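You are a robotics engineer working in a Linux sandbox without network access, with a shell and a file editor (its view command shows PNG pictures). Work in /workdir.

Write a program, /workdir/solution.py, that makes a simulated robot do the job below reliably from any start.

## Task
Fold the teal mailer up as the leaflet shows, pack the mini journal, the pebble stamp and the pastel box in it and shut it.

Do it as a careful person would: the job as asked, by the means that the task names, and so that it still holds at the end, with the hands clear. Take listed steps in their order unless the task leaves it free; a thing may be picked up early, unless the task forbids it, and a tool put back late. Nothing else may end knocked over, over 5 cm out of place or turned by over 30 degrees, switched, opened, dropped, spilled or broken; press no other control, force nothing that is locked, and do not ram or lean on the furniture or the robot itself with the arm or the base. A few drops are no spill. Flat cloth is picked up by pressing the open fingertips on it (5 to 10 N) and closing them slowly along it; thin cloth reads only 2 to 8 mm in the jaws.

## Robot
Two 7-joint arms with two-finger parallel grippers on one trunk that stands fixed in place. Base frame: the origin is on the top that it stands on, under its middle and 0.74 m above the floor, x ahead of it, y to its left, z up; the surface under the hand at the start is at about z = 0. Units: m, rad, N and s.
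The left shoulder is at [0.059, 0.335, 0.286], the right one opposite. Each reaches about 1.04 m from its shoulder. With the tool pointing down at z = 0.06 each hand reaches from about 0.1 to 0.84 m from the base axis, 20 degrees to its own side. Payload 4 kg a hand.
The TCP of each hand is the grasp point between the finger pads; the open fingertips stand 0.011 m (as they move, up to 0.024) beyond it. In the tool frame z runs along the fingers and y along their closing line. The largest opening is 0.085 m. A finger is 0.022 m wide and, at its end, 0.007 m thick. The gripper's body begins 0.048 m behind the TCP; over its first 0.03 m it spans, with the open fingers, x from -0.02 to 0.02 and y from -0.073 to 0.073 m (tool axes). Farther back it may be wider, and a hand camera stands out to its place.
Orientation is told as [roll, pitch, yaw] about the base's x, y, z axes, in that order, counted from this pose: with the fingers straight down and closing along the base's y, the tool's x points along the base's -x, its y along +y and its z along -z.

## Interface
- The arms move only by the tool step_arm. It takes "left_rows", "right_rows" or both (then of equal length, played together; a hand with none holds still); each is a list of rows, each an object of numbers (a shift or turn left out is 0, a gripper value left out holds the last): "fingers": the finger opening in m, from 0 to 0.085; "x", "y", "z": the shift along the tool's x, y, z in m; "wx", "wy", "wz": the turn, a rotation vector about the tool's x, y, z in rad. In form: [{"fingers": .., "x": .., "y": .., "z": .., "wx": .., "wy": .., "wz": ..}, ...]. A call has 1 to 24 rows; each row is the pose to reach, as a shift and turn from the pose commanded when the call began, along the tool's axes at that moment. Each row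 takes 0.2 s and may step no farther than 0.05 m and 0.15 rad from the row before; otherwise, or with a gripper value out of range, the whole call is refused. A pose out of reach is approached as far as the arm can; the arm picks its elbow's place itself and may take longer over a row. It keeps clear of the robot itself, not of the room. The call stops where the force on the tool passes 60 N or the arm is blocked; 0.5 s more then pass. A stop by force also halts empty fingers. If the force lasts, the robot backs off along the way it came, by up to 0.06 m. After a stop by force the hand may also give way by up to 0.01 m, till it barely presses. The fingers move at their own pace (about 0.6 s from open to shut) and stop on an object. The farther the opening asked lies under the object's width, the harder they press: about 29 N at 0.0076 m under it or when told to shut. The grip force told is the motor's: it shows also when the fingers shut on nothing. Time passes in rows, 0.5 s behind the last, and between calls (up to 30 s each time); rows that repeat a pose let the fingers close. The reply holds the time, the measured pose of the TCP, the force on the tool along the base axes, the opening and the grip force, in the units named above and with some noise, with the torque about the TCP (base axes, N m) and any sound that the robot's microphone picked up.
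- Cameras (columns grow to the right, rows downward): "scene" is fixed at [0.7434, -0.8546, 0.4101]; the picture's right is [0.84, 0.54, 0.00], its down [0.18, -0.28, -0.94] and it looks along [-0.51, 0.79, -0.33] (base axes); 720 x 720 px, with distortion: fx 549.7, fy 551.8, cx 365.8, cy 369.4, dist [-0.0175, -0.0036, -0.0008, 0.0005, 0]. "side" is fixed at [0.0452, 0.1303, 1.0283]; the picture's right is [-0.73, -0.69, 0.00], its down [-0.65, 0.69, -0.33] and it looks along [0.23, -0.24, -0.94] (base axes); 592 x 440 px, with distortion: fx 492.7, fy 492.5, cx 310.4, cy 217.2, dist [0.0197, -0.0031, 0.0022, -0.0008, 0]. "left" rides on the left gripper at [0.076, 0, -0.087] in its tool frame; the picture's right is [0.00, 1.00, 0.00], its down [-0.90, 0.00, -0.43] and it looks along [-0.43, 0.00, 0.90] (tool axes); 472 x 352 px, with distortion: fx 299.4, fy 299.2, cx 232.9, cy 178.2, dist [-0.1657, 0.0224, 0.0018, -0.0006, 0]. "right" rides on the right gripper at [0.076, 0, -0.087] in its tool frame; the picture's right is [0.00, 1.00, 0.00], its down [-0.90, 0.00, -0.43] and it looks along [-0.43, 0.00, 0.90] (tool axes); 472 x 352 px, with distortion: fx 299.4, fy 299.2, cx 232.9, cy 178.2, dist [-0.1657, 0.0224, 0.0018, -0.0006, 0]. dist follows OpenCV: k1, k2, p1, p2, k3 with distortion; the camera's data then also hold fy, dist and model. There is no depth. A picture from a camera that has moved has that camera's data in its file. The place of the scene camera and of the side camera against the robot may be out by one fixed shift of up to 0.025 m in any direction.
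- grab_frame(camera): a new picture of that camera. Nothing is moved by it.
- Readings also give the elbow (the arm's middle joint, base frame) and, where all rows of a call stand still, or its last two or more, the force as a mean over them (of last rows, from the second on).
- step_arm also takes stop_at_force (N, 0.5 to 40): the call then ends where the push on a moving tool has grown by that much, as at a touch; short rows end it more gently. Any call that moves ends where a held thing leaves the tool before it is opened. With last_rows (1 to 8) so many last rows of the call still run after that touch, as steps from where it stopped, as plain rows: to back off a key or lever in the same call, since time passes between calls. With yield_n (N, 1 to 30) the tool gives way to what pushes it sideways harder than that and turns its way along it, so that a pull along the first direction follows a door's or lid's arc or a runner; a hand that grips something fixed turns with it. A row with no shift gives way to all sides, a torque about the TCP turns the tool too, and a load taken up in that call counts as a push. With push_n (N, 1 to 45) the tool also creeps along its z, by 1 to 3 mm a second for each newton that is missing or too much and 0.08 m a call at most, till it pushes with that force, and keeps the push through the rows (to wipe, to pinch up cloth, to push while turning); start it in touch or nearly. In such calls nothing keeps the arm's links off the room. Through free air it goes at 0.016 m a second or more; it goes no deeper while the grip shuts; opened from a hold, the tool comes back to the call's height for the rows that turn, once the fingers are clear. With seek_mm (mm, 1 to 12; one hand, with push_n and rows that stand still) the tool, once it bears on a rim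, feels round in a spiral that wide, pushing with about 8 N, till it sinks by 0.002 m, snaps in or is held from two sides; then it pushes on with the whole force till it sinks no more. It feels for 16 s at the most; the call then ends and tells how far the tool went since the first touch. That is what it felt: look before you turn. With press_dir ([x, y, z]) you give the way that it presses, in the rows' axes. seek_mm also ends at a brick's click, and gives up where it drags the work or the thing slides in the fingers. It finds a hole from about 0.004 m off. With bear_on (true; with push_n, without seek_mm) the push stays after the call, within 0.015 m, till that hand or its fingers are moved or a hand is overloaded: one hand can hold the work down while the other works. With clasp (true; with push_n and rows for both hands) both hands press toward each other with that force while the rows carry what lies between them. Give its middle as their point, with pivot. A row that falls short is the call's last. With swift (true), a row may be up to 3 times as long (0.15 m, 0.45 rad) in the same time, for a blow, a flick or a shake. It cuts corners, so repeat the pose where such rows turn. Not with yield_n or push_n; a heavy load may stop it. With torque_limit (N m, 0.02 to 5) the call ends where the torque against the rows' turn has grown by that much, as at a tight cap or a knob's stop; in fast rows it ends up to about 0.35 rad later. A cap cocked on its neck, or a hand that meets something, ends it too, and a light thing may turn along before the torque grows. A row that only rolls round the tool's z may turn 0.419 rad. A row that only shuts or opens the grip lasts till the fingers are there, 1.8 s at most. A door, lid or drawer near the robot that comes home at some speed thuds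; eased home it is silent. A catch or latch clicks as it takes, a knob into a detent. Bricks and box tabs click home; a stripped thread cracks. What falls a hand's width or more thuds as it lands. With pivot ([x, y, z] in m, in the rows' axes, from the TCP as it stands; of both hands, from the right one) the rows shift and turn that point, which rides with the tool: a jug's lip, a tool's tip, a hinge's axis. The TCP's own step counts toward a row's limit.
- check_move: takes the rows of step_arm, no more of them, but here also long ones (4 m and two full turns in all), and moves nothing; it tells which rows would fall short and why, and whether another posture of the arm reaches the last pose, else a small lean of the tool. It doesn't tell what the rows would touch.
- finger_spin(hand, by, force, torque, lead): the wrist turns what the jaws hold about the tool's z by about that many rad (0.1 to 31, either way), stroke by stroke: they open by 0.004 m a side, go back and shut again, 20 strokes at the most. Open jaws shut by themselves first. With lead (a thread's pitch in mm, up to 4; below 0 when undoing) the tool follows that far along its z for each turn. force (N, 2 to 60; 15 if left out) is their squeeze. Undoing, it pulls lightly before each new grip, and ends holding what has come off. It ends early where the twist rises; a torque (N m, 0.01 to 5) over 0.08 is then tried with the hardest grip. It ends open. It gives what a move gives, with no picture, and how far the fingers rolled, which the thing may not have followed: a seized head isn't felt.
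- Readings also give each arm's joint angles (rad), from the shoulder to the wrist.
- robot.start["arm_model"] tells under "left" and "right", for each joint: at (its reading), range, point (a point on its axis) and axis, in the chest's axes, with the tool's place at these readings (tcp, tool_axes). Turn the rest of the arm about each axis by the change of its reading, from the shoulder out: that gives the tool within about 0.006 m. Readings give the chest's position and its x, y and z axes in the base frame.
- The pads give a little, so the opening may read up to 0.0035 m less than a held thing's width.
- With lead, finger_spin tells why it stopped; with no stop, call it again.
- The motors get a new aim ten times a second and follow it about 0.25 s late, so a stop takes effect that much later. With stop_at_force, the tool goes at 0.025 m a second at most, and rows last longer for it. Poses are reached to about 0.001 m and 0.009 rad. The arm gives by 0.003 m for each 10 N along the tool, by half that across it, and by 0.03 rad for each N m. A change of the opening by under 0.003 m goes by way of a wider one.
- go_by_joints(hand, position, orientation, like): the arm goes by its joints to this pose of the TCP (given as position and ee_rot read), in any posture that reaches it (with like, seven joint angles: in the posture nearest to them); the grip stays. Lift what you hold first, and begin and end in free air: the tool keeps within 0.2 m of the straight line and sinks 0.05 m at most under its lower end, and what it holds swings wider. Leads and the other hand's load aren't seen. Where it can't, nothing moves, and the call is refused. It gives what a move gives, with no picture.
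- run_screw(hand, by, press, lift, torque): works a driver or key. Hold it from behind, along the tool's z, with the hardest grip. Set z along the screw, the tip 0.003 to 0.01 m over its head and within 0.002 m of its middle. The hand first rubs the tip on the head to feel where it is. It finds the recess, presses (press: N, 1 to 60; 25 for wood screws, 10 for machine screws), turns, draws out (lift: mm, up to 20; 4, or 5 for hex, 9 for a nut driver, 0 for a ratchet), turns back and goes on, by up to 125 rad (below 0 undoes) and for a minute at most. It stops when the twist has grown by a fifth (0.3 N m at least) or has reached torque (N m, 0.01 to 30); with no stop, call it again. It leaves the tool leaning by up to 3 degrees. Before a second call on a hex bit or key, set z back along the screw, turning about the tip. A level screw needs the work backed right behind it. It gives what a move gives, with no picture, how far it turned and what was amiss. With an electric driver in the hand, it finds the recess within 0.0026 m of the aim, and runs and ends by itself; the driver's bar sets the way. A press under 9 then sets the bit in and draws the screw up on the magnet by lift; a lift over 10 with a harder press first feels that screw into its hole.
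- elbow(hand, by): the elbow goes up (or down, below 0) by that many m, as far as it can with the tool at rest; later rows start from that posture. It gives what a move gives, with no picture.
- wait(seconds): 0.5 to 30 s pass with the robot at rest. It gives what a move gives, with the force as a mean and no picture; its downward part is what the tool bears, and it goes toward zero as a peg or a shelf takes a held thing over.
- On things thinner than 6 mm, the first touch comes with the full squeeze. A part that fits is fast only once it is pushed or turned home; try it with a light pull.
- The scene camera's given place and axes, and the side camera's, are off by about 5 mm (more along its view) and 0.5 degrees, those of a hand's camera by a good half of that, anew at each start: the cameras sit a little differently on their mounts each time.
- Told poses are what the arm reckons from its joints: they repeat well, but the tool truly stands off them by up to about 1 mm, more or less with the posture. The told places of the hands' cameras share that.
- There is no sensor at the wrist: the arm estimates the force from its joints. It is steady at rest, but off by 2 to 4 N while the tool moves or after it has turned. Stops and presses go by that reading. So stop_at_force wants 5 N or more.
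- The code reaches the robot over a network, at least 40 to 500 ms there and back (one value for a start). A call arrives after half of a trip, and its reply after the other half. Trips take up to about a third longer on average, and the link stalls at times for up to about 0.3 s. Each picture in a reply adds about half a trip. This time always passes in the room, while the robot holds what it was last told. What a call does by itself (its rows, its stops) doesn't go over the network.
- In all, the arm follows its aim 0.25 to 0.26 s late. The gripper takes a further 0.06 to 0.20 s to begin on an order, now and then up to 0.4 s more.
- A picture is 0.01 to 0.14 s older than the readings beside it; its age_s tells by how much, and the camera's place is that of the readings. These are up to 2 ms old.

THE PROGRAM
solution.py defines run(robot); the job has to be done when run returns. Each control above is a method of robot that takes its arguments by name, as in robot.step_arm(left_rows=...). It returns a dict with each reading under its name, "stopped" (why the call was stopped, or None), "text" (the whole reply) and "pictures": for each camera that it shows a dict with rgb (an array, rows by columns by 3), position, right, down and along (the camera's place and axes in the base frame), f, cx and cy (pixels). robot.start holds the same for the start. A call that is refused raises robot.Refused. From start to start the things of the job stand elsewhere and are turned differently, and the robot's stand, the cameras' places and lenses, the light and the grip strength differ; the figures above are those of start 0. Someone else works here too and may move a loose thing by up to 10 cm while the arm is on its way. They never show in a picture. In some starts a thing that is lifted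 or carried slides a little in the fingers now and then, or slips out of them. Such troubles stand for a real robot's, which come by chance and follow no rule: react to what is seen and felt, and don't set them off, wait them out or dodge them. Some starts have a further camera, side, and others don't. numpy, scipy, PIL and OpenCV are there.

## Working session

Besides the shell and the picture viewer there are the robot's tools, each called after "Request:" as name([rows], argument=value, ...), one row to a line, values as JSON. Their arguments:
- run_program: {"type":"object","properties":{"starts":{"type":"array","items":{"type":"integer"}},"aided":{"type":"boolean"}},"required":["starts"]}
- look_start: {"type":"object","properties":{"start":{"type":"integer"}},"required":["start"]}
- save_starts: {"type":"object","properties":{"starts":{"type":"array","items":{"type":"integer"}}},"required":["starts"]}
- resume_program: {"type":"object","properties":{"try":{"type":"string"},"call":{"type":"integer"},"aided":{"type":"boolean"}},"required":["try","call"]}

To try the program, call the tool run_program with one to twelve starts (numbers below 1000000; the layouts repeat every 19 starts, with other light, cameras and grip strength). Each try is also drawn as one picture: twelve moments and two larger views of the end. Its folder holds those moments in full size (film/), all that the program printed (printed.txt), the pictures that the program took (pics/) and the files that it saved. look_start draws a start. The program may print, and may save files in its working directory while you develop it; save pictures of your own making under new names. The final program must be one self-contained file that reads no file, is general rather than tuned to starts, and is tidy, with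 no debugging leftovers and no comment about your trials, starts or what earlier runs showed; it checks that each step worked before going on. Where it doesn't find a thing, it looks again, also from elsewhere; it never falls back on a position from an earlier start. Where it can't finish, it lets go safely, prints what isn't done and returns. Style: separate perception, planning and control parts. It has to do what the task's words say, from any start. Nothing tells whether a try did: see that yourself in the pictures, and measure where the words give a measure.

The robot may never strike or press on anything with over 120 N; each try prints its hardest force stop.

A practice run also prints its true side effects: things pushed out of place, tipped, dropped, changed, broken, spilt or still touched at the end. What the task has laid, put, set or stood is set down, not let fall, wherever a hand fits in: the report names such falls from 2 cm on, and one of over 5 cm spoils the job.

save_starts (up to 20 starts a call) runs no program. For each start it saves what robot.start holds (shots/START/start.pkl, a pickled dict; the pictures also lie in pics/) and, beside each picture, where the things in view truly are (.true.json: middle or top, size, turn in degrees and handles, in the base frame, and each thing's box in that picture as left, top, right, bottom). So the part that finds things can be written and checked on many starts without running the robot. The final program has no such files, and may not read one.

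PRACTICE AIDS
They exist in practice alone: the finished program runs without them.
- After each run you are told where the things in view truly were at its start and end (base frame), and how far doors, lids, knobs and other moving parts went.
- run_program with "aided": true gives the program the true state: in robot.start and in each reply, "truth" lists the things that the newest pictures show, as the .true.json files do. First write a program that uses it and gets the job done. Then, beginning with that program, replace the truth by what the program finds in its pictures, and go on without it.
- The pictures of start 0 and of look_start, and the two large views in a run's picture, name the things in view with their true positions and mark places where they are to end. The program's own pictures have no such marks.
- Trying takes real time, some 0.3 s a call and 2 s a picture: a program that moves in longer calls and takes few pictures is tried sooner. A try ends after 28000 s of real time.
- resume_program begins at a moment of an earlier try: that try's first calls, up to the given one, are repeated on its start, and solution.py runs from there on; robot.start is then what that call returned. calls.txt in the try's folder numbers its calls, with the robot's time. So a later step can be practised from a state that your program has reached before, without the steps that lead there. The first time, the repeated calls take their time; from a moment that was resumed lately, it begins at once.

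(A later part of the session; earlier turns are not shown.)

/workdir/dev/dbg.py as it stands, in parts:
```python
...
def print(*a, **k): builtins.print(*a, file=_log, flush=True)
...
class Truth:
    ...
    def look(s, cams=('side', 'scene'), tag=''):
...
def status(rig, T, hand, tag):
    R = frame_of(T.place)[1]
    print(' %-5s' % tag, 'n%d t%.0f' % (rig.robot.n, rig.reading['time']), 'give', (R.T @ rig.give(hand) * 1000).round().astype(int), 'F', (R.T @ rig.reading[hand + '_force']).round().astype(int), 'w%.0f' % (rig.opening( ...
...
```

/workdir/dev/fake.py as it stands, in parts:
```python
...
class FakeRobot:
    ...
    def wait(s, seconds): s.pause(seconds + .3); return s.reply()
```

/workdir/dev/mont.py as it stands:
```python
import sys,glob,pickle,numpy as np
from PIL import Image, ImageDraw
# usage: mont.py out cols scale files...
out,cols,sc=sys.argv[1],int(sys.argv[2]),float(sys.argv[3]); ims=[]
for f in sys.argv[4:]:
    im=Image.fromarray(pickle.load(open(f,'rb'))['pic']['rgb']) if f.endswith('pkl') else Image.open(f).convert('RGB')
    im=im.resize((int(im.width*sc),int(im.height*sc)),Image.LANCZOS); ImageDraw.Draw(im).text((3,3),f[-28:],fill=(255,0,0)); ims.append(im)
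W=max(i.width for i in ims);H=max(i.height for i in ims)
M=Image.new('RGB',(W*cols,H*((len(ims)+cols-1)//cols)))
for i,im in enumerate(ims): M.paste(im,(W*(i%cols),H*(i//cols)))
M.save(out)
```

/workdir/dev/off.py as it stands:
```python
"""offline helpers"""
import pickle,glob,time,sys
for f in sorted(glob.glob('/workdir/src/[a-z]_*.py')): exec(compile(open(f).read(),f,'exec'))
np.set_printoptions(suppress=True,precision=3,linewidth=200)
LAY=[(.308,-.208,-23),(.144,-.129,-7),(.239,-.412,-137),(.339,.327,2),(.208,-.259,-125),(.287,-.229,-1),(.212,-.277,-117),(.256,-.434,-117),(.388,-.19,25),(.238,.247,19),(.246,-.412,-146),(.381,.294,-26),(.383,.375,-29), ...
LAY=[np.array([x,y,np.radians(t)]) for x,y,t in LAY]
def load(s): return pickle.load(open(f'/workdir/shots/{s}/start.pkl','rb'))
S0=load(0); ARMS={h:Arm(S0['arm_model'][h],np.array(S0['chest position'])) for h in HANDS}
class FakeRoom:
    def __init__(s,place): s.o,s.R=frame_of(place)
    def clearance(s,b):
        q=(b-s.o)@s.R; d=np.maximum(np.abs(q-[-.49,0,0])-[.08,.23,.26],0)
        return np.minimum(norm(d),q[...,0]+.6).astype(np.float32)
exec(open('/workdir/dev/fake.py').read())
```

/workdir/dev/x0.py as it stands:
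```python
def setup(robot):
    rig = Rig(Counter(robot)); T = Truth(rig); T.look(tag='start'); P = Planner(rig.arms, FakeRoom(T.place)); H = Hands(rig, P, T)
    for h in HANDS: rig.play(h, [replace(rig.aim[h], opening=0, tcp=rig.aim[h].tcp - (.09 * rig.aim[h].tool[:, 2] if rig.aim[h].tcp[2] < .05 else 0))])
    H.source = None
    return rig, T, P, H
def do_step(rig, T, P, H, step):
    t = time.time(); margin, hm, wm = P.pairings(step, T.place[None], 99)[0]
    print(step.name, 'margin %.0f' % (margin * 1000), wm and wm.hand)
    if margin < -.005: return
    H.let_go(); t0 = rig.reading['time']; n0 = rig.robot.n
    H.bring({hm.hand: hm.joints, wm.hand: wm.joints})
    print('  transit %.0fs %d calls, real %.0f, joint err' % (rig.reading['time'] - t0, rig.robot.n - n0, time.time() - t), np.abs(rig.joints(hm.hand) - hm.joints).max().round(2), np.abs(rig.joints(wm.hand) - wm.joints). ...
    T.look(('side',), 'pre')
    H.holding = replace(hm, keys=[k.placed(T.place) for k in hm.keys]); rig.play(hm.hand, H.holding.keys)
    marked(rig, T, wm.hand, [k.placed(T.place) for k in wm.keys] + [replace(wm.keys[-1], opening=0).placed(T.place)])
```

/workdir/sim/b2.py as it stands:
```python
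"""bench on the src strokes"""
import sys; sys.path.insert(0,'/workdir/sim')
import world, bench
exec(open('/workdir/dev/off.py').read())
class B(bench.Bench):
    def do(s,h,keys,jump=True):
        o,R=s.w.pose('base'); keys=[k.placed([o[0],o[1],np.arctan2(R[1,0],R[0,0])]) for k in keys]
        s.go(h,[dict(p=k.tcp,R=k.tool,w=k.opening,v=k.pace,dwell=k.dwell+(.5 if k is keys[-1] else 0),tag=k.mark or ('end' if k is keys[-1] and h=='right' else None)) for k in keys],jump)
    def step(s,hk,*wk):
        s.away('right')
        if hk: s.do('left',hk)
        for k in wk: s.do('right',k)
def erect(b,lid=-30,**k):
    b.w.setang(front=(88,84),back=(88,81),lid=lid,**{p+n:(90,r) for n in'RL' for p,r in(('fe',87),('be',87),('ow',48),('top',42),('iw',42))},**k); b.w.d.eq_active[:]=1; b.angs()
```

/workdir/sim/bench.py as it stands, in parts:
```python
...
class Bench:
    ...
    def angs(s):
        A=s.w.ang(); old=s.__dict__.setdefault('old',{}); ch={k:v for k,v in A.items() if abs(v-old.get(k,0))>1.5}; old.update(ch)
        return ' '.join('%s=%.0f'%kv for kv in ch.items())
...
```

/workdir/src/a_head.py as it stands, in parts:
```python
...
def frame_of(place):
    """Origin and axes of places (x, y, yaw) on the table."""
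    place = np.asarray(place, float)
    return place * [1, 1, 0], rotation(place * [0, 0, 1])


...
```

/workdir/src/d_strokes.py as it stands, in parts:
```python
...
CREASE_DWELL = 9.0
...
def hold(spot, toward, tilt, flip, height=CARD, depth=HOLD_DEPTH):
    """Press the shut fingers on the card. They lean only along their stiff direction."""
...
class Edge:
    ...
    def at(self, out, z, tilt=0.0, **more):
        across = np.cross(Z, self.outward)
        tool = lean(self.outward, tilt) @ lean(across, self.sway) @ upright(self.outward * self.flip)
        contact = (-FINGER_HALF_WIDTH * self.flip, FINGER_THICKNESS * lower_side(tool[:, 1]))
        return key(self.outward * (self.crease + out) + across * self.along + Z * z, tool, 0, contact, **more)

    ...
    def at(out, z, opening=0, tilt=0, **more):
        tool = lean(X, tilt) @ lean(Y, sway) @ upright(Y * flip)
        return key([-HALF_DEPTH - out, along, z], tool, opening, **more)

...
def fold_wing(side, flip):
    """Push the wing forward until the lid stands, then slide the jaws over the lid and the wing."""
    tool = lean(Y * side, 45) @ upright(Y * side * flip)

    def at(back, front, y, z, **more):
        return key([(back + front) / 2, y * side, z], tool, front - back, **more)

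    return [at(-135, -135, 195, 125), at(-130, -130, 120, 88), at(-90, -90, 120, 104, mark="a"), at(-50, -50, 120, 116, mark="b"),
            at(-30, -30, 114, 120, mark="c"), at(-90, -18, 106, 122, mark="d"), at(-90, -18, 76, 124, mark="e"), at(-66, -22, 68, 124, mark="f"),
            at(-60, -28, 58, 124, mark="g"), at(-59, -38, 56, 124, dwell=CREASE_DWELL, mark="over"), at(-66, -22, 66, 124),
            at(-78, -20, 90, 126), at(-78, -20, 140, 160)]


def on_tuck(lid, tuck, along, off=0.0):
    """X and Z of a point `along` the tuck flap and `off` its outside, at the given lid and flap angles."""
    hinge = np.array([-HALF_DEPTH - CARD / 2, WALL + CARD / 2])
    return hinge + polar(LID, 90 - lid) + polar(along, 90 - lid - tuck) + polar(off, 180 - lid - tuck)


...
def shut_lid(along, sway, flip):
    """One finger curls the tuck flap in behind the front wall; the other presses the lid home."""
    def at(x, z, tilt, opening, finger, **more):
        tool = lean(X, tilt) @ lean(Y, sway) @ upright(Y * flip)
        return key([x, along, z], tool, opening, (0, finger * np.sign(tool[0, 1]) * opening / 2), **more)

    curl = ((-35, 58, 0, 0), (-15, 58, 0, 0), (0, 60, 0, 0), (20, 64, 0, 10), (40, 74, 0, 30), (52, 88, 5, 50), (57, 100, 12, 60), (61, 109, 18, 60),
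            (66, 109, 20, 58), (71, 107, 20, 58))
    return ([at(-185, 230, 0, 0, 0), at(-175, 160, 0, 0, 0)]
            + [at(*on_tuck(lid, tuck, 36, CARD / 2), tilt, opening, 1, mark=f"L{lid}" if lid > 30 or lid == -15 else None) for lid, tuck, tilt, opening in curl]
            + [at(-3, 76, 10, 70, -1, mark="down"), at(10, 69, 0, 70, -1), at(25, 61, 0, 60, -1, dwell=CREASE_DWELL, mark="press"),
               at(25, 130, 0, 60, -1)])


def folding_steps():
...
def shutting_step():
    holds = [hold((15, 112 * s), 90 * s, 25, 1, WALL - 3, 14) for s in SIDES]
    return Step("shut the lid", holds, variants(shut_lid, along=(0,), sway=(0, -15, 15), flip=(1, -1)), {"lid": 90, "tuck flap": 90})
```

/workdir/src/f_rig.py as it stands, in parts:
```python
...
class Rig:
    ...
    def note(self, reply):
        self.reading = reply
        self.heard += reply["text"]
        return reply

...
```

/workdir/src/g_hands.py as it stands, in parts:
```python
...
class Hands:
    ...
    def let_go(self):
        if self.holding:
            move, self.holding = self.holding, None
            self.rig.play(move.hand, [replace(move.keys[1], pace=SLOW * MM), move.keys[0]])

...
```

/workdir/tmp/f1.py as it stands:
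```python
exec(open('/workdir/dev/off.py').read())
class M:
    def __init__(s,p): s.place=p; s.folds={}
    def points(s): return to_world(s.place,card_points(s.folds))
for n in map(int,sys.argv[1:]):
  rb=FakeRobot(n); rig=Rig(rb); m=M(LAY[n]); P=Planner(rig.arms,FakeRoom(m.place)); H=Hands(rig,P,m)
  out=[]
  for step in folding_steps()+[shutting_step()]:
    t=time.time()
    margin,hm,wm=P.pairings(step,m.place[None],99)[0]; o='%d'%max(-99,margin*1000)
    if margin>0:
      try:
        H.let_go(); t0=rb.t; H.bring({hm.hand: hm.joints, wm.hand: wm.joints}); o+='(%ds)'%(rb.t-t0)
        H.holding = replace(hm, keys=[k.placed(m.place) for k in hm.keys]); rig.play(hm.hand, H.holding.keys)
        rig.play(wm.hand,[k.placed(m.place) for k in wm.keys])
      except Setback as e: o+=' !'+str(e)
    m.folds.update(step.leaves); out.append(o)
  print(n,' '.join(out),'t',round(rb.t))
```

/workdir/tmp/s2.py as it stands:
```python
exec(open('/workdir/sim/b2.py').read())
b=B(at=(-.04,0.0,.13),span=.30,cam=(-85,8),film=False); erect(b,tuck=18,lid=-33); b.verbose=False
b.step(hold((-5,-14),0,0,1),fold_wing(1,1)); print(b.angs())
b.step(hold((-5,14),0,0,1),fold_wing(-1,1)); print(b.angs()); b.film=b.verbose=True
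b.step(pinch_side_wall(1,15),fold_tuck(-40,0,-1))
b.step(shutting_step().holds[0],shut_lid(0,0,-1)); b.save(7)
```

View /workdir/tmp/m.png

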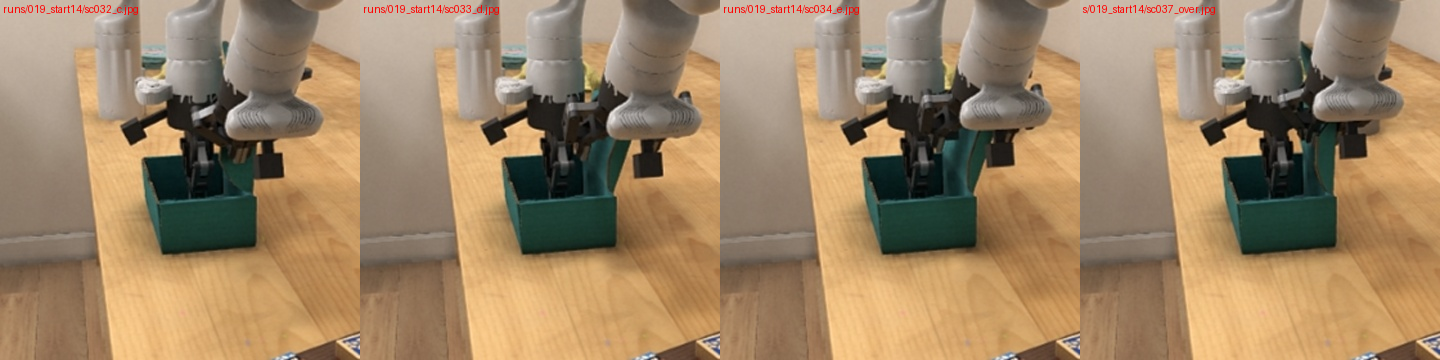

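```bash
cd /workdir && python3 - <<'EOF'
p='src/d_strokes.py'; s=open(p).read()
a=s.index("    return [at(-135, -135, 195, 125)"); b=s.index("def on_tuck")
s=s[:a]+'''    return [at(-140, -140, 195, 125), at(-135, -135, 120, 86), at(-90, -90, 120, 104), at(-52, -52, 118, 116),
            at(-48, -38, 108, 122, mark="c"), at(-72, -35, 96, 124, mark="d"), at(-70, -35, 78, 124, mark="e"), at(-64, -33, 66, 124),
            at(-60, -33, 56, 124, mark="g"), at(-59, -39, 55, 124, dwell=CREASE_DWELL, mark="over"), at(-66, -22, 66, 124),
            at(-78, -20, 90, 126), at(-78, -20, 140, 160)]


'''+s[b:]
open(p,'w').write(s)
EOF
cat > tmp/s7.py <<'EOF'
exec(open('/workdir/sim/b2.py').read())
for err in ((0,0,0),(5,0,0),(-5,0,0),(0,5,0),(0,-5,0)):
  b=B(at=(-.04,0.0,.13),span=.30,cam=(-85,8),film=False); erect(b,tuck=18,lid=-33); b.angs()
  b.step(hold((-5,-14),0,0,1)); b.err=np.array(err)/1000; b.step(None,fold_wing(1,1)); print()
EOF
python3 tmp/s7.py | cut -c1-130
```

```text
c      front=85 back=91 lid=-10 wingR=51 | F [-5.  2. -3.] | back-topR:1 back-topL:1 lBODY-lid:3 rapad-wingR:5
d      wingR=76 | F [-3.  3. -2.] | back-topR:1 back-topL:1 lBODY-lid:1 rapad-wingR:4
e      lid=-12 wingR=98 | F [-2.  5. -2.] | back-topR:1 back-topL:1 rapad-wingR:5
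g      back=88 lid=-2 wingR=138 | F [-4.  7. -1.] | rapad-wingR:4
over   back=86 lid=4 wingR=154 | F [-4.  5. -1.] | lBODY-lid:5 lid-rbpad:6 rapad-wingR:3
end    back=84 lid=-13 wingR=96 | F [-0.  0.  0.] | 

c      front=85 back=91 lid=-10 wingR=56 | F [-4.  2. -2.] | back-topR:1 back-topL:1 lBODY-lid:3 rapad-wingR:5
d      wingR=78 | F [-3.  2. -1.] | back-topR:1 back-topL:1 rapad-wingR:4
e      wingR=91 | F [-3. 21.  0.] box [-1. -1.  0.] 0 | back-topR:1 back-iwR:1 back-topL:1 back-iwL:1 rapad-wingR:4 rbpad-wingR:17
g      wingR=93 | F [-11.  39.   9.] box [-1. -6.  2.] 1 | back-topR:1 back-topL:1 lBODY-lid:10 rapad-wingR:4 rbpad-wingR:36
over   lid=-6 wingR=95 | F [-9. 34.  5.] box [ -2. -12.   3.] 3 | lBODY-lid:8 rapad-wingR:4 rbpad-wingR:30
end    back=84 lid=-23 wingR=56 | F [-0.  0.  0.] box [ -3. -12.  -0.] 4 | 

c      front=85 back=91 lid=-10 wingR=45 | F [-5.  2. -4.] | back-topR:1 back-topL:1 lBODY-lid:3 rapad-wingR:6
d      wingR=73 | F [-4.  3. -2.] | back-topR:1 back-topL:1 lBODY-lid:2 rapad-wingR:5
e      lid=-12 wingR=99 | F [-3.  6. -3.] | back-topR:1 back-iwR:1 back-topL:1 back-iwL:1 rapad-wingR:6
g      lid=-8 wingR=141 | F [-3. 10. -1.] | lBODY-lid:7 lid-rbspr:8 rapad-wingR:4
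over   back=87 lid=1 wingR=157 | F [-1.  3. -0.] | lBODY-lid:3 lid-rbspr:3 rapad-wingR:3
end    back=84 lid=-16 wingR=97 | F [-0.  0.  0.] | 

c      front=85 back=91 lid=-11 wingR=45 | F [-4.  1. -3.] | back-topR:1 back-topL:1 lBODY-lid:2 rapad-wingR:5
d      wingR=69 | F [-3.  2. -2.] | back-topR:1 back-topL:1 rapad-wingR:4
e      lid=-13 wingR=90 | F [-2.  3. -1.] | back-topR:1 back-topL:1 rapad-wingR:4
g      lid=-9 wingR=96 | F [-10.  34.   7.] box [-1. -4.  1.] 1 | back-topR:1 back-topL:1 lBODY-lid:8 lid-rbpad:30 rapad-wingR:5
over   lid=-7 wingR=97 | F [-9. 31.  4.] box [ -1. -10.   2.] 2 | lBODY-lid:9 lid-rbpad:26 rapad-wingR:5 rbpad-wingR:8
end    back=84 lid=-25 wingR=58 | F [-0.  0.  0.] box [ -2. -10.  -0.] 3 | 

c      front=85 back=91 lid=-10 wingR=58 | F [-6.  3. -3.] | back-topR:1 back-topL:1 lBODY-lid:5 rapad-wingR:6
d      wingR=82 | F [-3.  3. -1.] | back-topR:2 back-iwR:1 back-topL:2 back-iwL:1 rapad-wingR:5
e      lid=-12 wingR=107 | F [-2.  5. -1.] | back-topR:1 back-topL:1 rapad-wingR:5
g      back=88 lid=0 wingR=143 | F [-3.  6. -1.] | lBODY-lid:7 lid-rbspr:5
over   lid=4 wingR=157 | F [-4.  5. -1.] | lBODY-lid:6 lid-rbpad:6 rapad-wingR:2
end    back=84 lid=-13 wingR=95 | F [-0.  0.  0.] | 
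```

```bash
cd /workdir && python3 - <<'EOF'
p='src/d_strokes.py'; s=open(p).read()
s=s.replace('''at(-72, -35, 96, 124, mark="d"), at(-70, -35, 78, 124, mark="e"), at(-64, -33, 66, 124),''','''at(-90, -38, 102, 124, mark="d"), at(-90, -36, 74, 124, mark="e"), at(-66, -34, 70, 124),''')
open(p,'w').write(s)
EOF
python3 tmp/s7.py | grep -E "^(e|over|end)" | cut -c1-70; python3 tmp/s2.py | cut -c1-140
```

```text
e      wingR=97 | F [-3.  5. -2.] | back-topR:1 back-iwR:1 back-topL:1
over   back=86 lid=4 wingR=154 | F [-4.  5. -1.] | lBODY-lid:5 lid-rbp
end    back=84 lid=-13 wingR=95 | F [-0.  0.  0.] | 
e      wingR=97 | F [-3.  4. -2.] | back-topR:1 back-topL:1 rapad-wing
over   wingR=152 | F [-8.  8. -1.] | lBODY-lid:9 lid-rbpad:10 rapad-wi
end    back=84 lid=-13 wingR=94 | F [-0.  0.  0.] | 
e      wingR=98 | F [-3.  6. -3.] | back-topR:1 back-iwR:1 back-topL:1
over   back=87 lid=1 wingR=156 | F [-1.  4. -0.] | lBODY-lid:3 lid-rbs
end    back=84 lid=-16 wingR=97 | F [-0.  0.  0.] | 
e      wingR=88 | F [-3.  3. -2.] | back-topR:1 back-topL:1 rapad-wing
over   back=86 lid=4 wingR=150 | F [-4.  6. -1.] | lBODY-lid:5 lid-rbp
end    back=84 lid=-13 wingR=93 | F [-0.  0.  0.] | 
e      wingR=106 | F [-2.  5. -1.] | back-topR:1 back-topL:1 rapad-win
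over   back=86 lid=4 wingR=157 | F [-4.  5. -1.] | lBODY-lid:5 lid-rbp
end    back=84 lid=-13 wingR=95 | F [-0.  0.  0.] | 
front=85 back=84 lid=-13 wingR=95
wingL=95
pinch  back=91 lid=-9 tuck=7 wingR=94 | F [-0.  0. -1.] | rapad-tuck:24 rbpad-tuck:23 lbpad-owR:33 iwR-lapad:33
over   back=84 lid=-61 tuck=102 | F [-4. -1.  5.] | rapad-tuck:47 rbpad-tuck:42 lbpad-owR:25 iwR-lapad:22
bent   lid=-36 tuck=63 | F [ 0. -0.  2.] | rapad-tuck:22 rbpad-tuck:23 lbpad-owR:23 iwR-lapad:23
end    lid=-32 tuck=57 | F [0. 0. 0.] | lbpad-owR:33 iwR-lapad:34
L-15   back=91 lid=-20 wingL=94 | F [1. 0. 0.] | lapad-topR:9 lbpad-topR:9
L40    back=83 lid=40 tuck=79 | F [ 9. -0. 13.] | rapad-tuck:16 lapad-topR:9 lbpad-topR:9
L52    lid=51 tuck=105 | F [ 7. -1.  7.] box [-24.  -2.  -0.] -12 | rapad-tuck:11 lbpad-owR:14
L57    back=90 lid=52 tuck=83 | F [ 2. -0.  2.] box [-58.   5.   0.] -14 | rapad-tuck:2
L61    lid=55 tuck=78 | F [ 2. -0.  2.] box [-71.   7.  -0.] -13 | rapad-tuck:4
L66    back=91 lid=59 tuck=76 | F [ 2. -1.  2.] box [-74.   8.  -0.] -13 | rapad-tuck:4
L71    lid=63 tuck=74 | F [ 1. -1.  2.] box [-76.   8.  -0.] -13 | rapad-tuck:3
down   lid=68 tuck=72 | F [ 1. -1.  2.] box [-79.   9.  -0.] -12 | back-topR:1 back-topL:1 rapad-tuck:2
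press  lid=48 | F [ 1. -0.  1.] box [-84.  10.  -0.] -12 | racpl-tuck:1
end    back=84 lid=33 tuck=58 | F [-0.  0.  0.] | 
```

View /workdir/tmp/a.png

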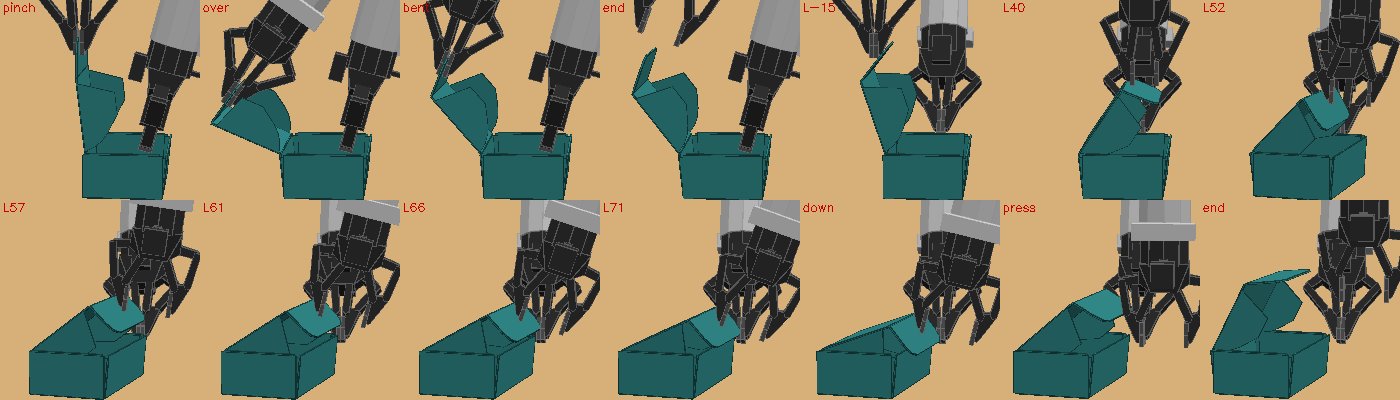

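```bash
cd /workdir && python3 - <<'EOF'
p='src/d_strokes.py'; s=open(p).read()
s=s.replace("(0, 60, 0, 0), (20, 64, 0, 10), (40, 74, 0, 30), (52, 88, 5, 50), (57, 100, 12, 60)","(0, 60, 0, 20), (20, 64, 0, 55), (40, 74, 5, 68), (52, 88, 12, 68), (57, 100, 16, 65)")
s=s.replace("WALL - 3, 14)","WALL - 3, 17)")
open(p,'w').write(s)
EOF
python3 tmp/s2.py | tail -10| cut -c1-160
```

```text
L-15   back=91 lid=-20 wingL=94 | F [ 1. -0.  0.] | lapad-topR:12 lbpad-topR:11
L40    lid=29 tuck=75 | F [ 1. -0.  1.] | back-topR:1 back-topL:1 rbpad-tuck:3 lapad-topR:11 lbpad-topR:11
L52    lid=39 tuck=86 | F [ 3. -0.  2.] | rbpad-tuck:4 lapad-topR:11 lbpad-topR:11
L57    lid=48 tuck=97 | F [ 3. -0.  3.] | rbpad-tuck:5 lapad-topR:11 lbpad-topR:11
L61    back=89 lid=57 tuck=102 | F [ 4. -0.  3.] | rbpad-tuck:5 lapad-topR:11 lbpad-topR:11
L66    back=87 lid=64 | F [ 4. -0.  2.] | rbpad-tuck:4 lapad-topR:11 lbpad-topR:11
L71    lid=70 tuck=100 | F [ 4. -0.  2.] | rbpad-tuck:4 lapad-topR:11 lbpad-topR:11
down   lid=73 tuck=94 | F [-0. -0.  8.] | front-tuck:3 lid-rapad:8 lapad-topR:11 lbpad-topR:11
press  back=91 lid=91 tuck=89 | F [-1. -1.  3.] | front-tuck:2 lid-rapad:3 lapad-topR:11 lbpad-topR:11
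end     | F [0. 0. 0.] | front-tuck:2 lapad-topR:11 lbpad-topR:11
```

```bash
cd /workdir && cat > dev/x1.py <<'EOF'
def run(robot):
    rig, T, P, H = setup(robot)
    try:
        S = folding_steps()
        for step in S[18:]:
            for v in step.strokes:
                for k in v: k.mark = k.mark if k.mark == 'over' else None
        for step in S[17:] + [shutting_step()]:
            do_step(rig, T, P, H, step)
        H.let_go()
        for i in range(2): rig.note(rig.robot.wait(seconds=10)); T.look(); status(rig, T, 'left', 'wait')
    except Exception: print(traceback.format_exc()[-300:])
    H.let_go()
EOF
dev/mk dev/x0.py dev/x1.py; python3 tmp/f1.py 14
```

```text
14 31(17s) 20(9s) 31(6s) 30(8s) 31(10s) 13(7s) 29(2s) 29(10s) 16(15s) 21(13s) 31(8s) 31(5s) 30(5s) 27(15s) 31(12s) 29(13s) 29(11s) 30(10s) 12(14s) 31(9s) 29(7s) t 589
```

Request:
resume_program(try="019_start14", call=256, aided=true)

```text
start 14: the program ran to its end; ended at 705 s after 110 calls; force stops 0; side effects: none; picture: runs/020_start14/film.png
truly, at the start (base frame, m): teal mailer middle [0.456, 0.138, 0.002], turned 48.0 degrees; mini journal middle [0.784, 0.46, 0.015], turned -111.0 degrees; teal mailer inside top [0.453, 0.141, 0.003], turned 48.0 degrees; pebble stamp middle [0.687, 0.502, 0.016], turned -120.0 degrees; pastel box middle [0.599, 0.546, 0.015], turned -112.0 degrees; leaflet middle [0.213, 0.62, 0.133], turned 44.0 degrees; teal mailer left outer wall middle [0.37, 0.041, 0.002], turned to -0.0 degrees (shut 90.0, open 0.0); teal mailer left wall top middle [0.347, 0.015, 0.002], turned to 0.0 degrees (shut 90.0, open 0.0); teal mailer left back ear middle [0.312, 0.106, 0.002], turned to 0.0 degrees (shut 90.0, open 0.0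); teal mailer left inner wall middle [0.324, -0.011, 0.002], turned to 0.0 degrees (shut 90.0, open 0.0); teal mailer left front ear middle [0.441, -0.009, 0.002], turned to -0.0 degrees (shut 90.0, open 0.0); teal mailer back wall middle [0.39, 0.197, 0.002], turned to -0.0 degrees (shut 90.0, open 0.0); teal mailer front wall middle [0.522, 0.08, 0.002], turned to 0.0 degrees (shut 90.0, open 0.0); teal mailer right lid wing middle [0.399, 0.337, 0.002], turned to 0.0 degrees (shut 90.0, open 0.0); teal mailer left lid wing middle [0.252, 0.172, 0.002], turned to 0.0 degrees (shut 90.0, open 0.0); teal mailer lid middle [0.326, 0.254, 0.002], turned to -0.0 degrees (shut 90.0, open 0.0)
truly, at the end (base frame, m): teal mailer middle [0.482, 0.163, 0.002], turned 46.0 degrees; mini journal middle [0.784, 0.46, 0.015], turned -111.0 degrees; teal mailer inside top [0.479, 0.166, 0.003], turned 46.0 degrees; pebble stamp middle [0.687, 0.502, 0.016], turned -120.0 degrees; pastel box middle [0.599, 0.546, 0.015], turned -112.0 degrees; teal mailer lid middle [0.48, 0.164, 0.062], turned to 92.5 degrees (shut 90.0, open 0.0); teal mailer front wall middle [0.523, 0.123, 0.033], turned to 86.7 degrees (shut 90.0, open 0.0); teal mailer tuck flap middle [0.52, 0.126, 0.032], turned to 86.9 degrees (shut 90.0, open 0.0); teal mailer left wall top middle [0.415, 0.095, 0.065], turned to 83.0 degrees (shut 90.0, open 0.0); teal mailer right wall top middle [0.548, 0.232, 0.064], turned to 93.0 degrees (shut 90.0, open 0.0); teal mailer left lid wing middle [0.419, 0.103, 0.039], turned to 90.6 degrees (shut 90.0, open 0.0); teal mailer left outer wall middle [0.413, 0.092, 0.033], turned to 89.6 degrees (shut 90.0, open 0.0); teal mailer left inner wall middle [0.418, 0.098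, 0.034], turned to 96.3 degrees (shut 90.0, open 0.0); teal mailer left front ear middle [0.439, 0.072, 0.033], turned to 89.6 degrees (shut 90.0, open 0.0); teal mailer right lid wing middle [0.539, 0.226, 0.039], turned to 94.7 degrees (shut 90.0, open 0.0); teal mailer right front ear middle [0.572, 0.209, 0.033], turned to 89.5 degrees (shut 90.0, open 0.0)
truly, parts that move: teal mailer left outer wall turns from 90 (shut) to 0 (open) degrees: -0 at the start, -0.1 to 90.6 on the way, 89.6 at the end; teal mailer left wall top turns from 90 (shut) to 0 (open) degrees: 0 at the start, -1.9 to 98.2 on the way, 83 at the end; teal mailer left back ear turns from 90 (shut) to 0 (open) degrees: 0 at the start, 0 to 92.4 on the way, 91 at the end; teal mailer left inner wall turns from 90 (shut) to 0 (open) degrees: 0 at the start, 0 to 109.6 on the way, 96.3 at the end; teal mailer left front ear turns from 90 (shut) to 0 (open) degrees: -0 at the start, -0 to 95.1 on the way, 89.6 at the end; teal mailer back wall turns from 90 (shut) to 0 (open) degrees: -0 at the start, -0 to 91.2 on the way, 89.9 at the end; teal mailer front wall turns from 90 (shut) to 0 (open) degrees: 0 at the start, 0 to 87.3 on the way, 86.7 at the end; teal mailer right lid wing turns from 90 (shut) to 0 (open) degrees: 0 at the start, 0 to 159.5 on the way, 94.7 at the end
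```

```bash
cd /workdir && dev/lg 1 | grep -v transit
```

```text
00:58:34
== runs/020_start14
fold the right lid wing margin 12 left
 c n13 t544 give [0 0 0] F [-1 -5 0] w10 rbe=90 riw=86 row=90 back=91 rwt=94 lwt=82 rfe=90 front=87 liw=97 low=90 lfe=90 lid=-7 rlw=66 lbe=90 BOX 478 160 -44.8
 d n16 t546 give [0 0 1] F [-2 -4 -1] w51 lid=-11 rlw=81
 e n19 t548 give [0 0 1] F [ 1 -6 -1] w55 lid=-18 rlw=120
 g n22 t549 give [-2 3 0] F [-2 -4 0] w28 lid=-3 rlw=148 tuck=17
 over n26 t560 give [-1 1 0] F [-3 -6 0] w18 rlw=160
 end n29 t563 give [-1 0 1] F [ 2 -8 0] w0 rlw=95
fold the left lid wing margin 29 left
 over n45 t605 give [ 0 -1 0] F [ 0 -5 0] w20 back=90 lid=-1 llw=154 BOX 481 163 -44.2
 end n48 t608 give [ 0 -1 1] F [ 1 -4 -1] w0 lid=-13 llw=91
fold the tuck flap margin 31 left
 over n59 t634 give [1 0 1] F [ 4 -9 1] w3 lid=-68 tuck=103
 end n62 t638 give [0 0 0] F [ 4 -9 -2] w0 lid=-38 tuck=58
shut the lid margin 29 left
 L-15 n70 t657 give [ 0 -1 0] F [ 1 -7 -1] w0 lfe=91 lid=-14 lbe=91 tuck=61
 L40 n73 t659 give [ 1 -1 0] F [ 4 -7 -1] w68 lid=35 tuck=80
 L52 n76 t660 give [ 0 -1 2] F [ 4 -9 2] w69 lid=46 tuck=92
 L57 n79 t662 give [ 1 -1 1] F [ 5 -8 1] w65 lid=50 tuck=101
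 L61 n82 t663 give [ 0 -1 2] F [ 5 -8 1] w62 lid=54 tuck=106
 L66 n85 t665 give [ 1 -1 3] F [ 6 -8 5] w59 lid=59
 L71 n88 t666 give [ 2 -1 3] F [ 6 -8 5] w59 lid=68 tuck=102
 down n91 t667 give [-1 -1 2] F [ 2 -9 2] w73 lid=76 tuck=98
 press n95 t678 give [0 0 1] F [ 3 -8 1] w62 lid=92 tuck=87
 end n98 t681 give [ 0 -1 1] F [ 4 -8 -2] w0 
 wait n102 t694 give [ 0 -1 1] F [ 2 -8 -1] w0 lfe=90
 wait n105 t705 give [ 0 -1 1] F [ 3 -8 -1] w0 
```

```bash
cd /workdir; python3 dev/mont.py tmp/m.png 5 0.44 $(for i in $(seq 0 18); do ls shots/$i/pics/*scene.png; done); python3 - <<'EOF'
exec(open('/workdir/dev/off.py').read())
import json
for n in range(19):
    T={}
    for f in glob.glob(f'/workdir/shots/{n}/pics/*.true.json'):
        j=json.load(open(f)); T.update({x['name']:x for x in (j['things'] if isinstance(j,dict) else j)})
    o,R=frame_of(LAY[n]); loc=lambda p:((np.array(p)-o)@R)[:2].round(2)
    print(n,'side' in load(n)['pictures'],*[(k[:7],loc(T[k]['centre']).tolist()) for k in('leaflet','narrow walnut board') if k in T],'bases',loc([.06,.33,0]),loc([.06,-.33,0]))
EOF
```

```text
0 True ('narrow ', [-0.16, 0.37]) bases [-0.44  0.4 ] [-0.18 -0.21]
1 True ('narrow ', [0.2, 0.29]) bases [-0.14  0.45] [-0.06 -0.21]
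2 True ('leaflet', [-0.5, 0.05]) ('narrow ', [-0.19, 0.38]) bases [-0.38 -0.66] [ 0.07 -0.18]
3 True ('narrow ', [-0.12, 0.35]) bases [-0.28  0.01] [-0.3  -0.65]
4 True ('leaflet', [-0.42, 0.02]) ('narrow ', [-0.01, 0.41]) bases [-0.4  -0.46] [ 0.14 -0.08]
5 True ('narrow ', [-0.03, 0.45]) bases [-0.24  0.55] [-0.23 -0.1 ]
6 True ('leaflet', [-0.43, 0.06]) ('narrow ', [-0.01, 0.33]) bases [-0.47 -0.41] [ 0.12 -0.11]
7 True ('leaflet', [-0.47, 0.11]) ('narrow ', [-0.15, 0.4]) bases [-0.59 -0.52] [-0.   -0.22]
8 True ('narrow ', [0.12, 0.39]) bases [-0.08  0.61] [-0.36  0.01]
9 True ('narrow ', [0.15, 0.39]) bases [-0.14  0.14] [-0.36 -0.49]
10 True bases [-0.26 -0.72] [ 0.11 -0.17]
11 True bases [-0.3  -0.11] [-0.01 -0.7 ]
12 True ('narrow ', [-0.23, 0.22]) bases [-0.26 -0.2 ] [ 0.06 -0.77]
13 True ('narrow ', [-0.31, 0.26]) bases [-0.43  0.37] [-0.13 -0.22]
14 True ('leaflet', [-0.5, 0.2]) bases [-0.42 -0.11] [ 0.01 -0.61]
15 True ('narrow ', [-0.23, 0.26]) bases [-0.33 -0.07] [-0.02 -0.66]
16 True ('narrow ', [-0.06, 0.39]) bases [-0.51 -0.55] [ 0.06 -0.21]
17 True ('narrow ', [-0.03, 0.4]) bases [-0.33  0.5 ] [-0.27 -0.16]
18 True ('narrow ', [0.09, 0.27]) bases [0.06 0.51] [-0.26 -0.07]
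```

View /workdir/tmp/m.png

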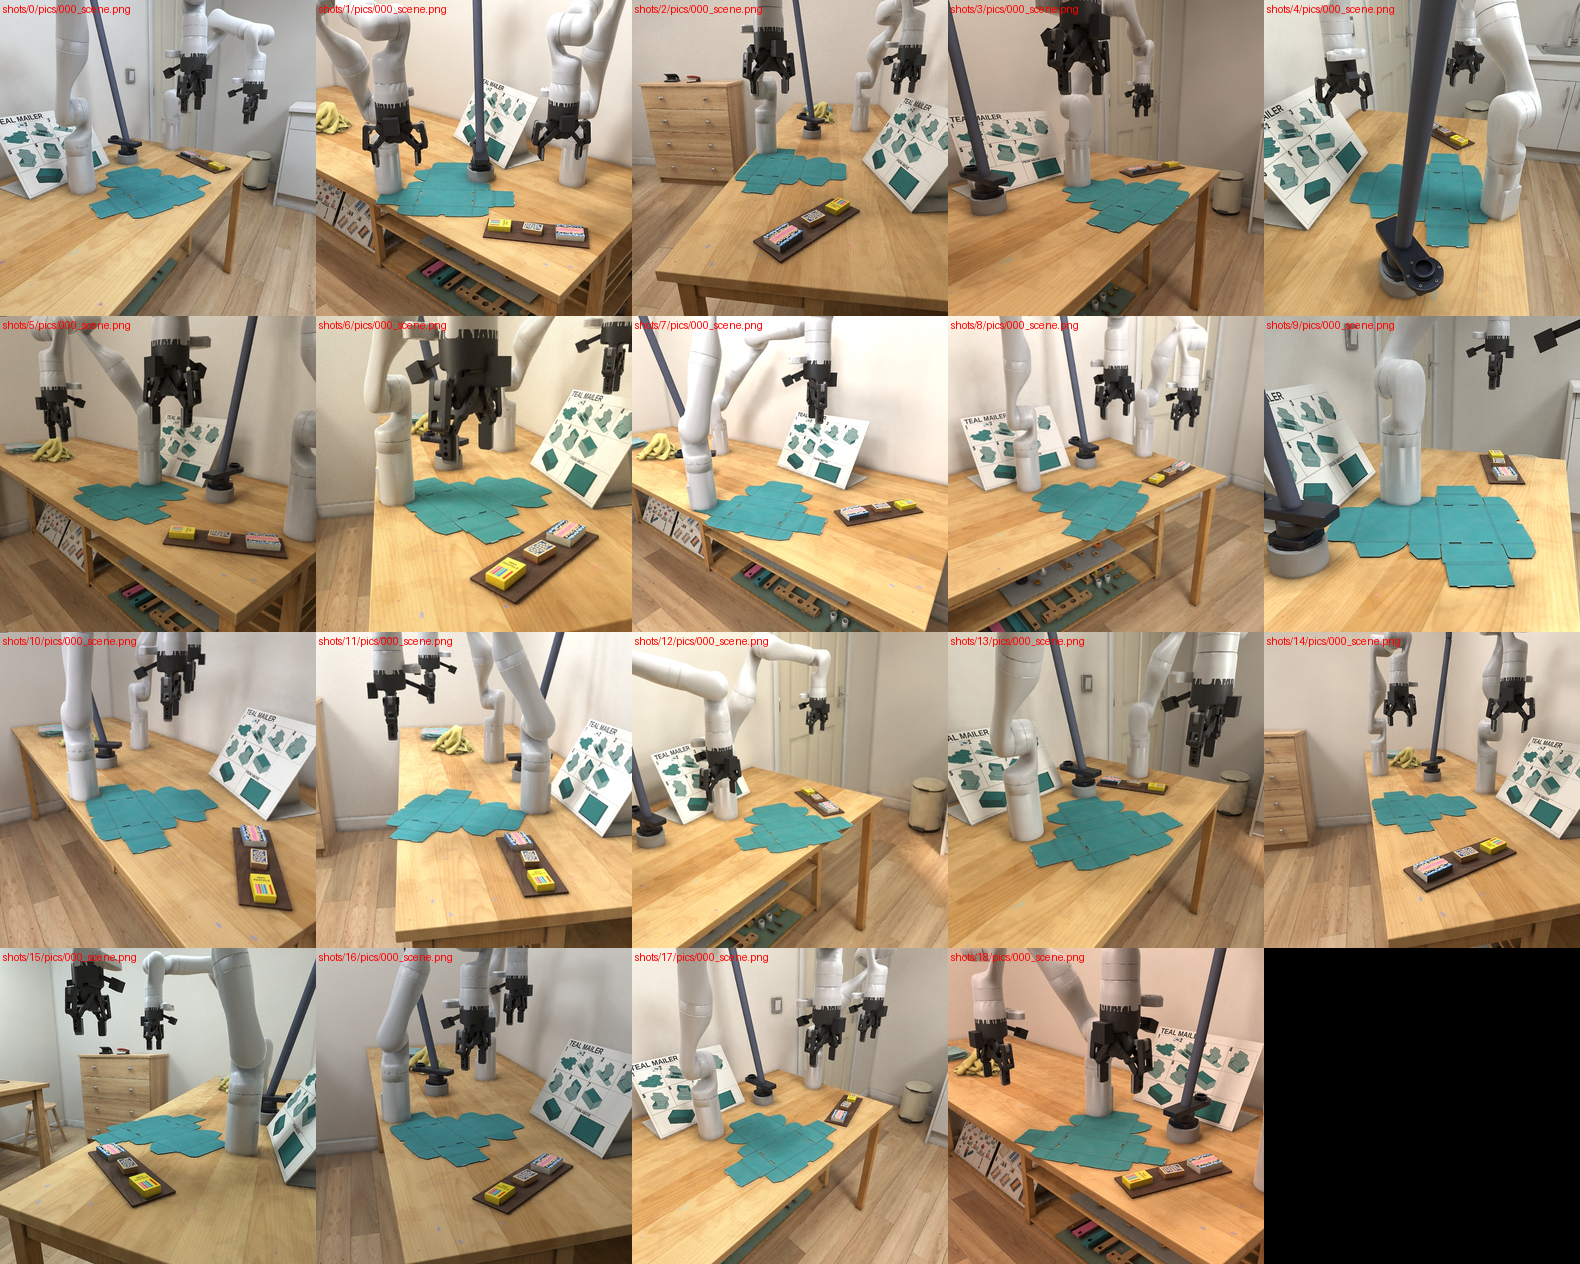

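```bash
cd /workdir && cat >> dev/off.py <<'EOF'
import json
def truth(n):
    T={}
    for f in glob.glob(f'/workdir/shots/{n}/pics/*.true.json'):
        j=json.load(open(f)); T.update({x['name']:x for x in (j['things'] if isinstance(j,dict) else j)})
    return T
EOF
python3 - <<'EOF'
exec(open('/workdir/dev/off.py').read())
T=truth(2)
for k in('leaflet','narrow walnut board','mini journal','pebble stamp','pastel box'): print(T[k])
for n in range(19):
    T=truth(n); b=T.get('narrow walnut board'); 
    if b:
        a=np.radians(b['turn']); R=np.array([[np.cos(a),-np.sin(a)],[np.sin(a),np.cos(a)]])
        print(n,b['turn'],b['size'],[(k[:3],((np.array(T[k]['centre'][:2])-b['centre'][:2])@R*1000).round().tolist(),T[k]['turn']-b['turn']) for k in('mini journal','pebble stamp','pastel box') if k in T])
EOF
```

```text
{'name': 'leaflet', 'centre': [0.638, -0.106, 0.133], 'size': [0.42, 0.193, 0.265], 'yaw': -32.0, 'tilt': 0, 'foot_top_z': [0.0, 0.265], 'box': [89, 0, 436, 380]}
{'name': 'narrow walnut board', 'centre': [0.637, -0.559, 0.003], 'size': [0.1, 0.3, 0.006], 'yaw': -174.0, 'tilt': 0, 'foot_top_z': [0.0, 0.006], 'box': [-30, 130, 10, 196]}
{'name': 'mini journal', 'centre': [0.648, -0.654, 0.015], 'size': [0.055, 0.078, 0.018], 'yaw': -170.0, 'tilt': 0, 'foot_top_z': [0.006, 0.024]}
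{'name': 'pebble stamp', 'centre': [0.634, -0.549, 0.016], 'size': [0.036, 0.056, 0.019], 'yaw': -179.0, 'tilt': 0, 'foot_top_z': [0.006, 0.025]}
{'name': 'pastel box', 'centre': [0.627, -0.451, 0.015], 'size': [0.04, 0.066, 0.018], 'yaw': -171.0, 'tilt': 0, 'foot_top_z': [0.006, 0.024], 'box': [-30, 152, -3, 184]}Traceback (most recent call last):
  File "<stdin>", line 7, in <module>
KeyError: 'turn'
```

```bash
cd /workdir && python3 - <<'EOF'
exec(open('/workdir/dev/off.py').read())
for n in range(19):
    T=truth(n); b=T.get('narrow walnut board'); 
    if b:
        a=np.radians(b['yaw']); R=np.array([[np.cos(a),-np.sin(a)],[np.sin(a),np.cos(a)]])
        print(n,b['yaw'],*[(k[:3],*((np.array(T[k]['centre'][:2])-b['centre'][:2])@R*1000).round().astype(int).tolist(),int(T[k]['yaw']-b['yaw']+180)%360-180) for k in('mini journal','pebble stamp','pastel box') if k in T], 'leaflet' in T and round(T['leaflet']['yaw']-np.degrees(LAY[n][2])))
    else: print(n,[(k,T[k]['centre'],T[k]['yaw']) for k in('mini journal','pebble stamp','pastel box') if k in T])
EOF
```

```text
0 65.0 ('min', 0, 96, 4) ('peb', 2, -10, -5) ('pas', -3, -108, 3) False
1 -15.0 ('min', 0, 95, 4) ('peb', 2, -10, -5) ('pas', -3, -108, 3) False
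2 -174.0 ('min', -1, 96, 4) ('peb', 2, -10, -5) ('pas', -1, -108, 3) 105
3 155.0 ('min', -1, 96, 4) ('peb', 2, -10, -5) ('pas', -1, -109, 3) False
4 -85.0 ('min', -1, 96, 4) ('peb', 2, -9, -5) ('pas', -2, -107, 3) 82
5 35.0 ('min', 0, 96, 4) ('peb', 2, -10, -5) ('pas', -3, -108, 3) False
6 -12.0 ('min', 0, 96, 4) ('peb', 1, -10, -5) ('pas', -3, -108, 3) 71
7 98.0 ('min', 0, 96, 4) ('peb', 3, -10, -5) ('pas', -1, -108, 3) 63
8 10.0 ('min', 1, 96, 4) ('peb', 1, -9, -5) ('pas', -3, -107, 3) False
9 -164.0 ('min', 0, 96, 4) ('peb', 2, -10, -5) ('pas', -3, -108, 3) False
10 [('mini journal', [0.622, -0.499, 0.015], 8.0), ('pebble stamp', [0.631, -0.605, 0.016], -1.0), ('pastel box', [0.634, -0.703, 0.015], 7.0)]
11 [('mini journal', [0.183, 0.587, 0.015], -176.0), ('pebble stamp', [0.181, 0.693, 0.016], 175.0), ('pastel box', [0.185, 0.791, 0.015], -177.0)]
12 -120.0 ('min', 0, 96, 4) ('peb', 2, -10, -5) ('pas', -2, -108, 3) False
13 104.0 ('min', -1, 96, 4) ('peb', 1, -11, -5) ('pas', -1, -109, 3) False
14 [('mini journal', [0.784, 0.46, 0.015], -111.0), ('pebble stamp', [0.687, 0.502, 0.016], -120.0), ('pastel box', [0.599, 0.546, 0.015], -112.0)]
15 -125.0 ('min', 1, 96, 4) ('peb', 2, -10, -5) ('pas', -3, -108, 3) False
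16 -11.0 ('min', 0, 96, 4) ('peb', 2, -10, -5) ('pas', -1, -108, 3) False
17 -165.0 ('min', 0, 96, 4) ('peb', 2, -10, -5) ('pas', -2, -108, 3) False
18 72.0 ('min', 0, 96, 4) ('peb', 2, -10, -5) ('pas', -2, -108, 3) False
```

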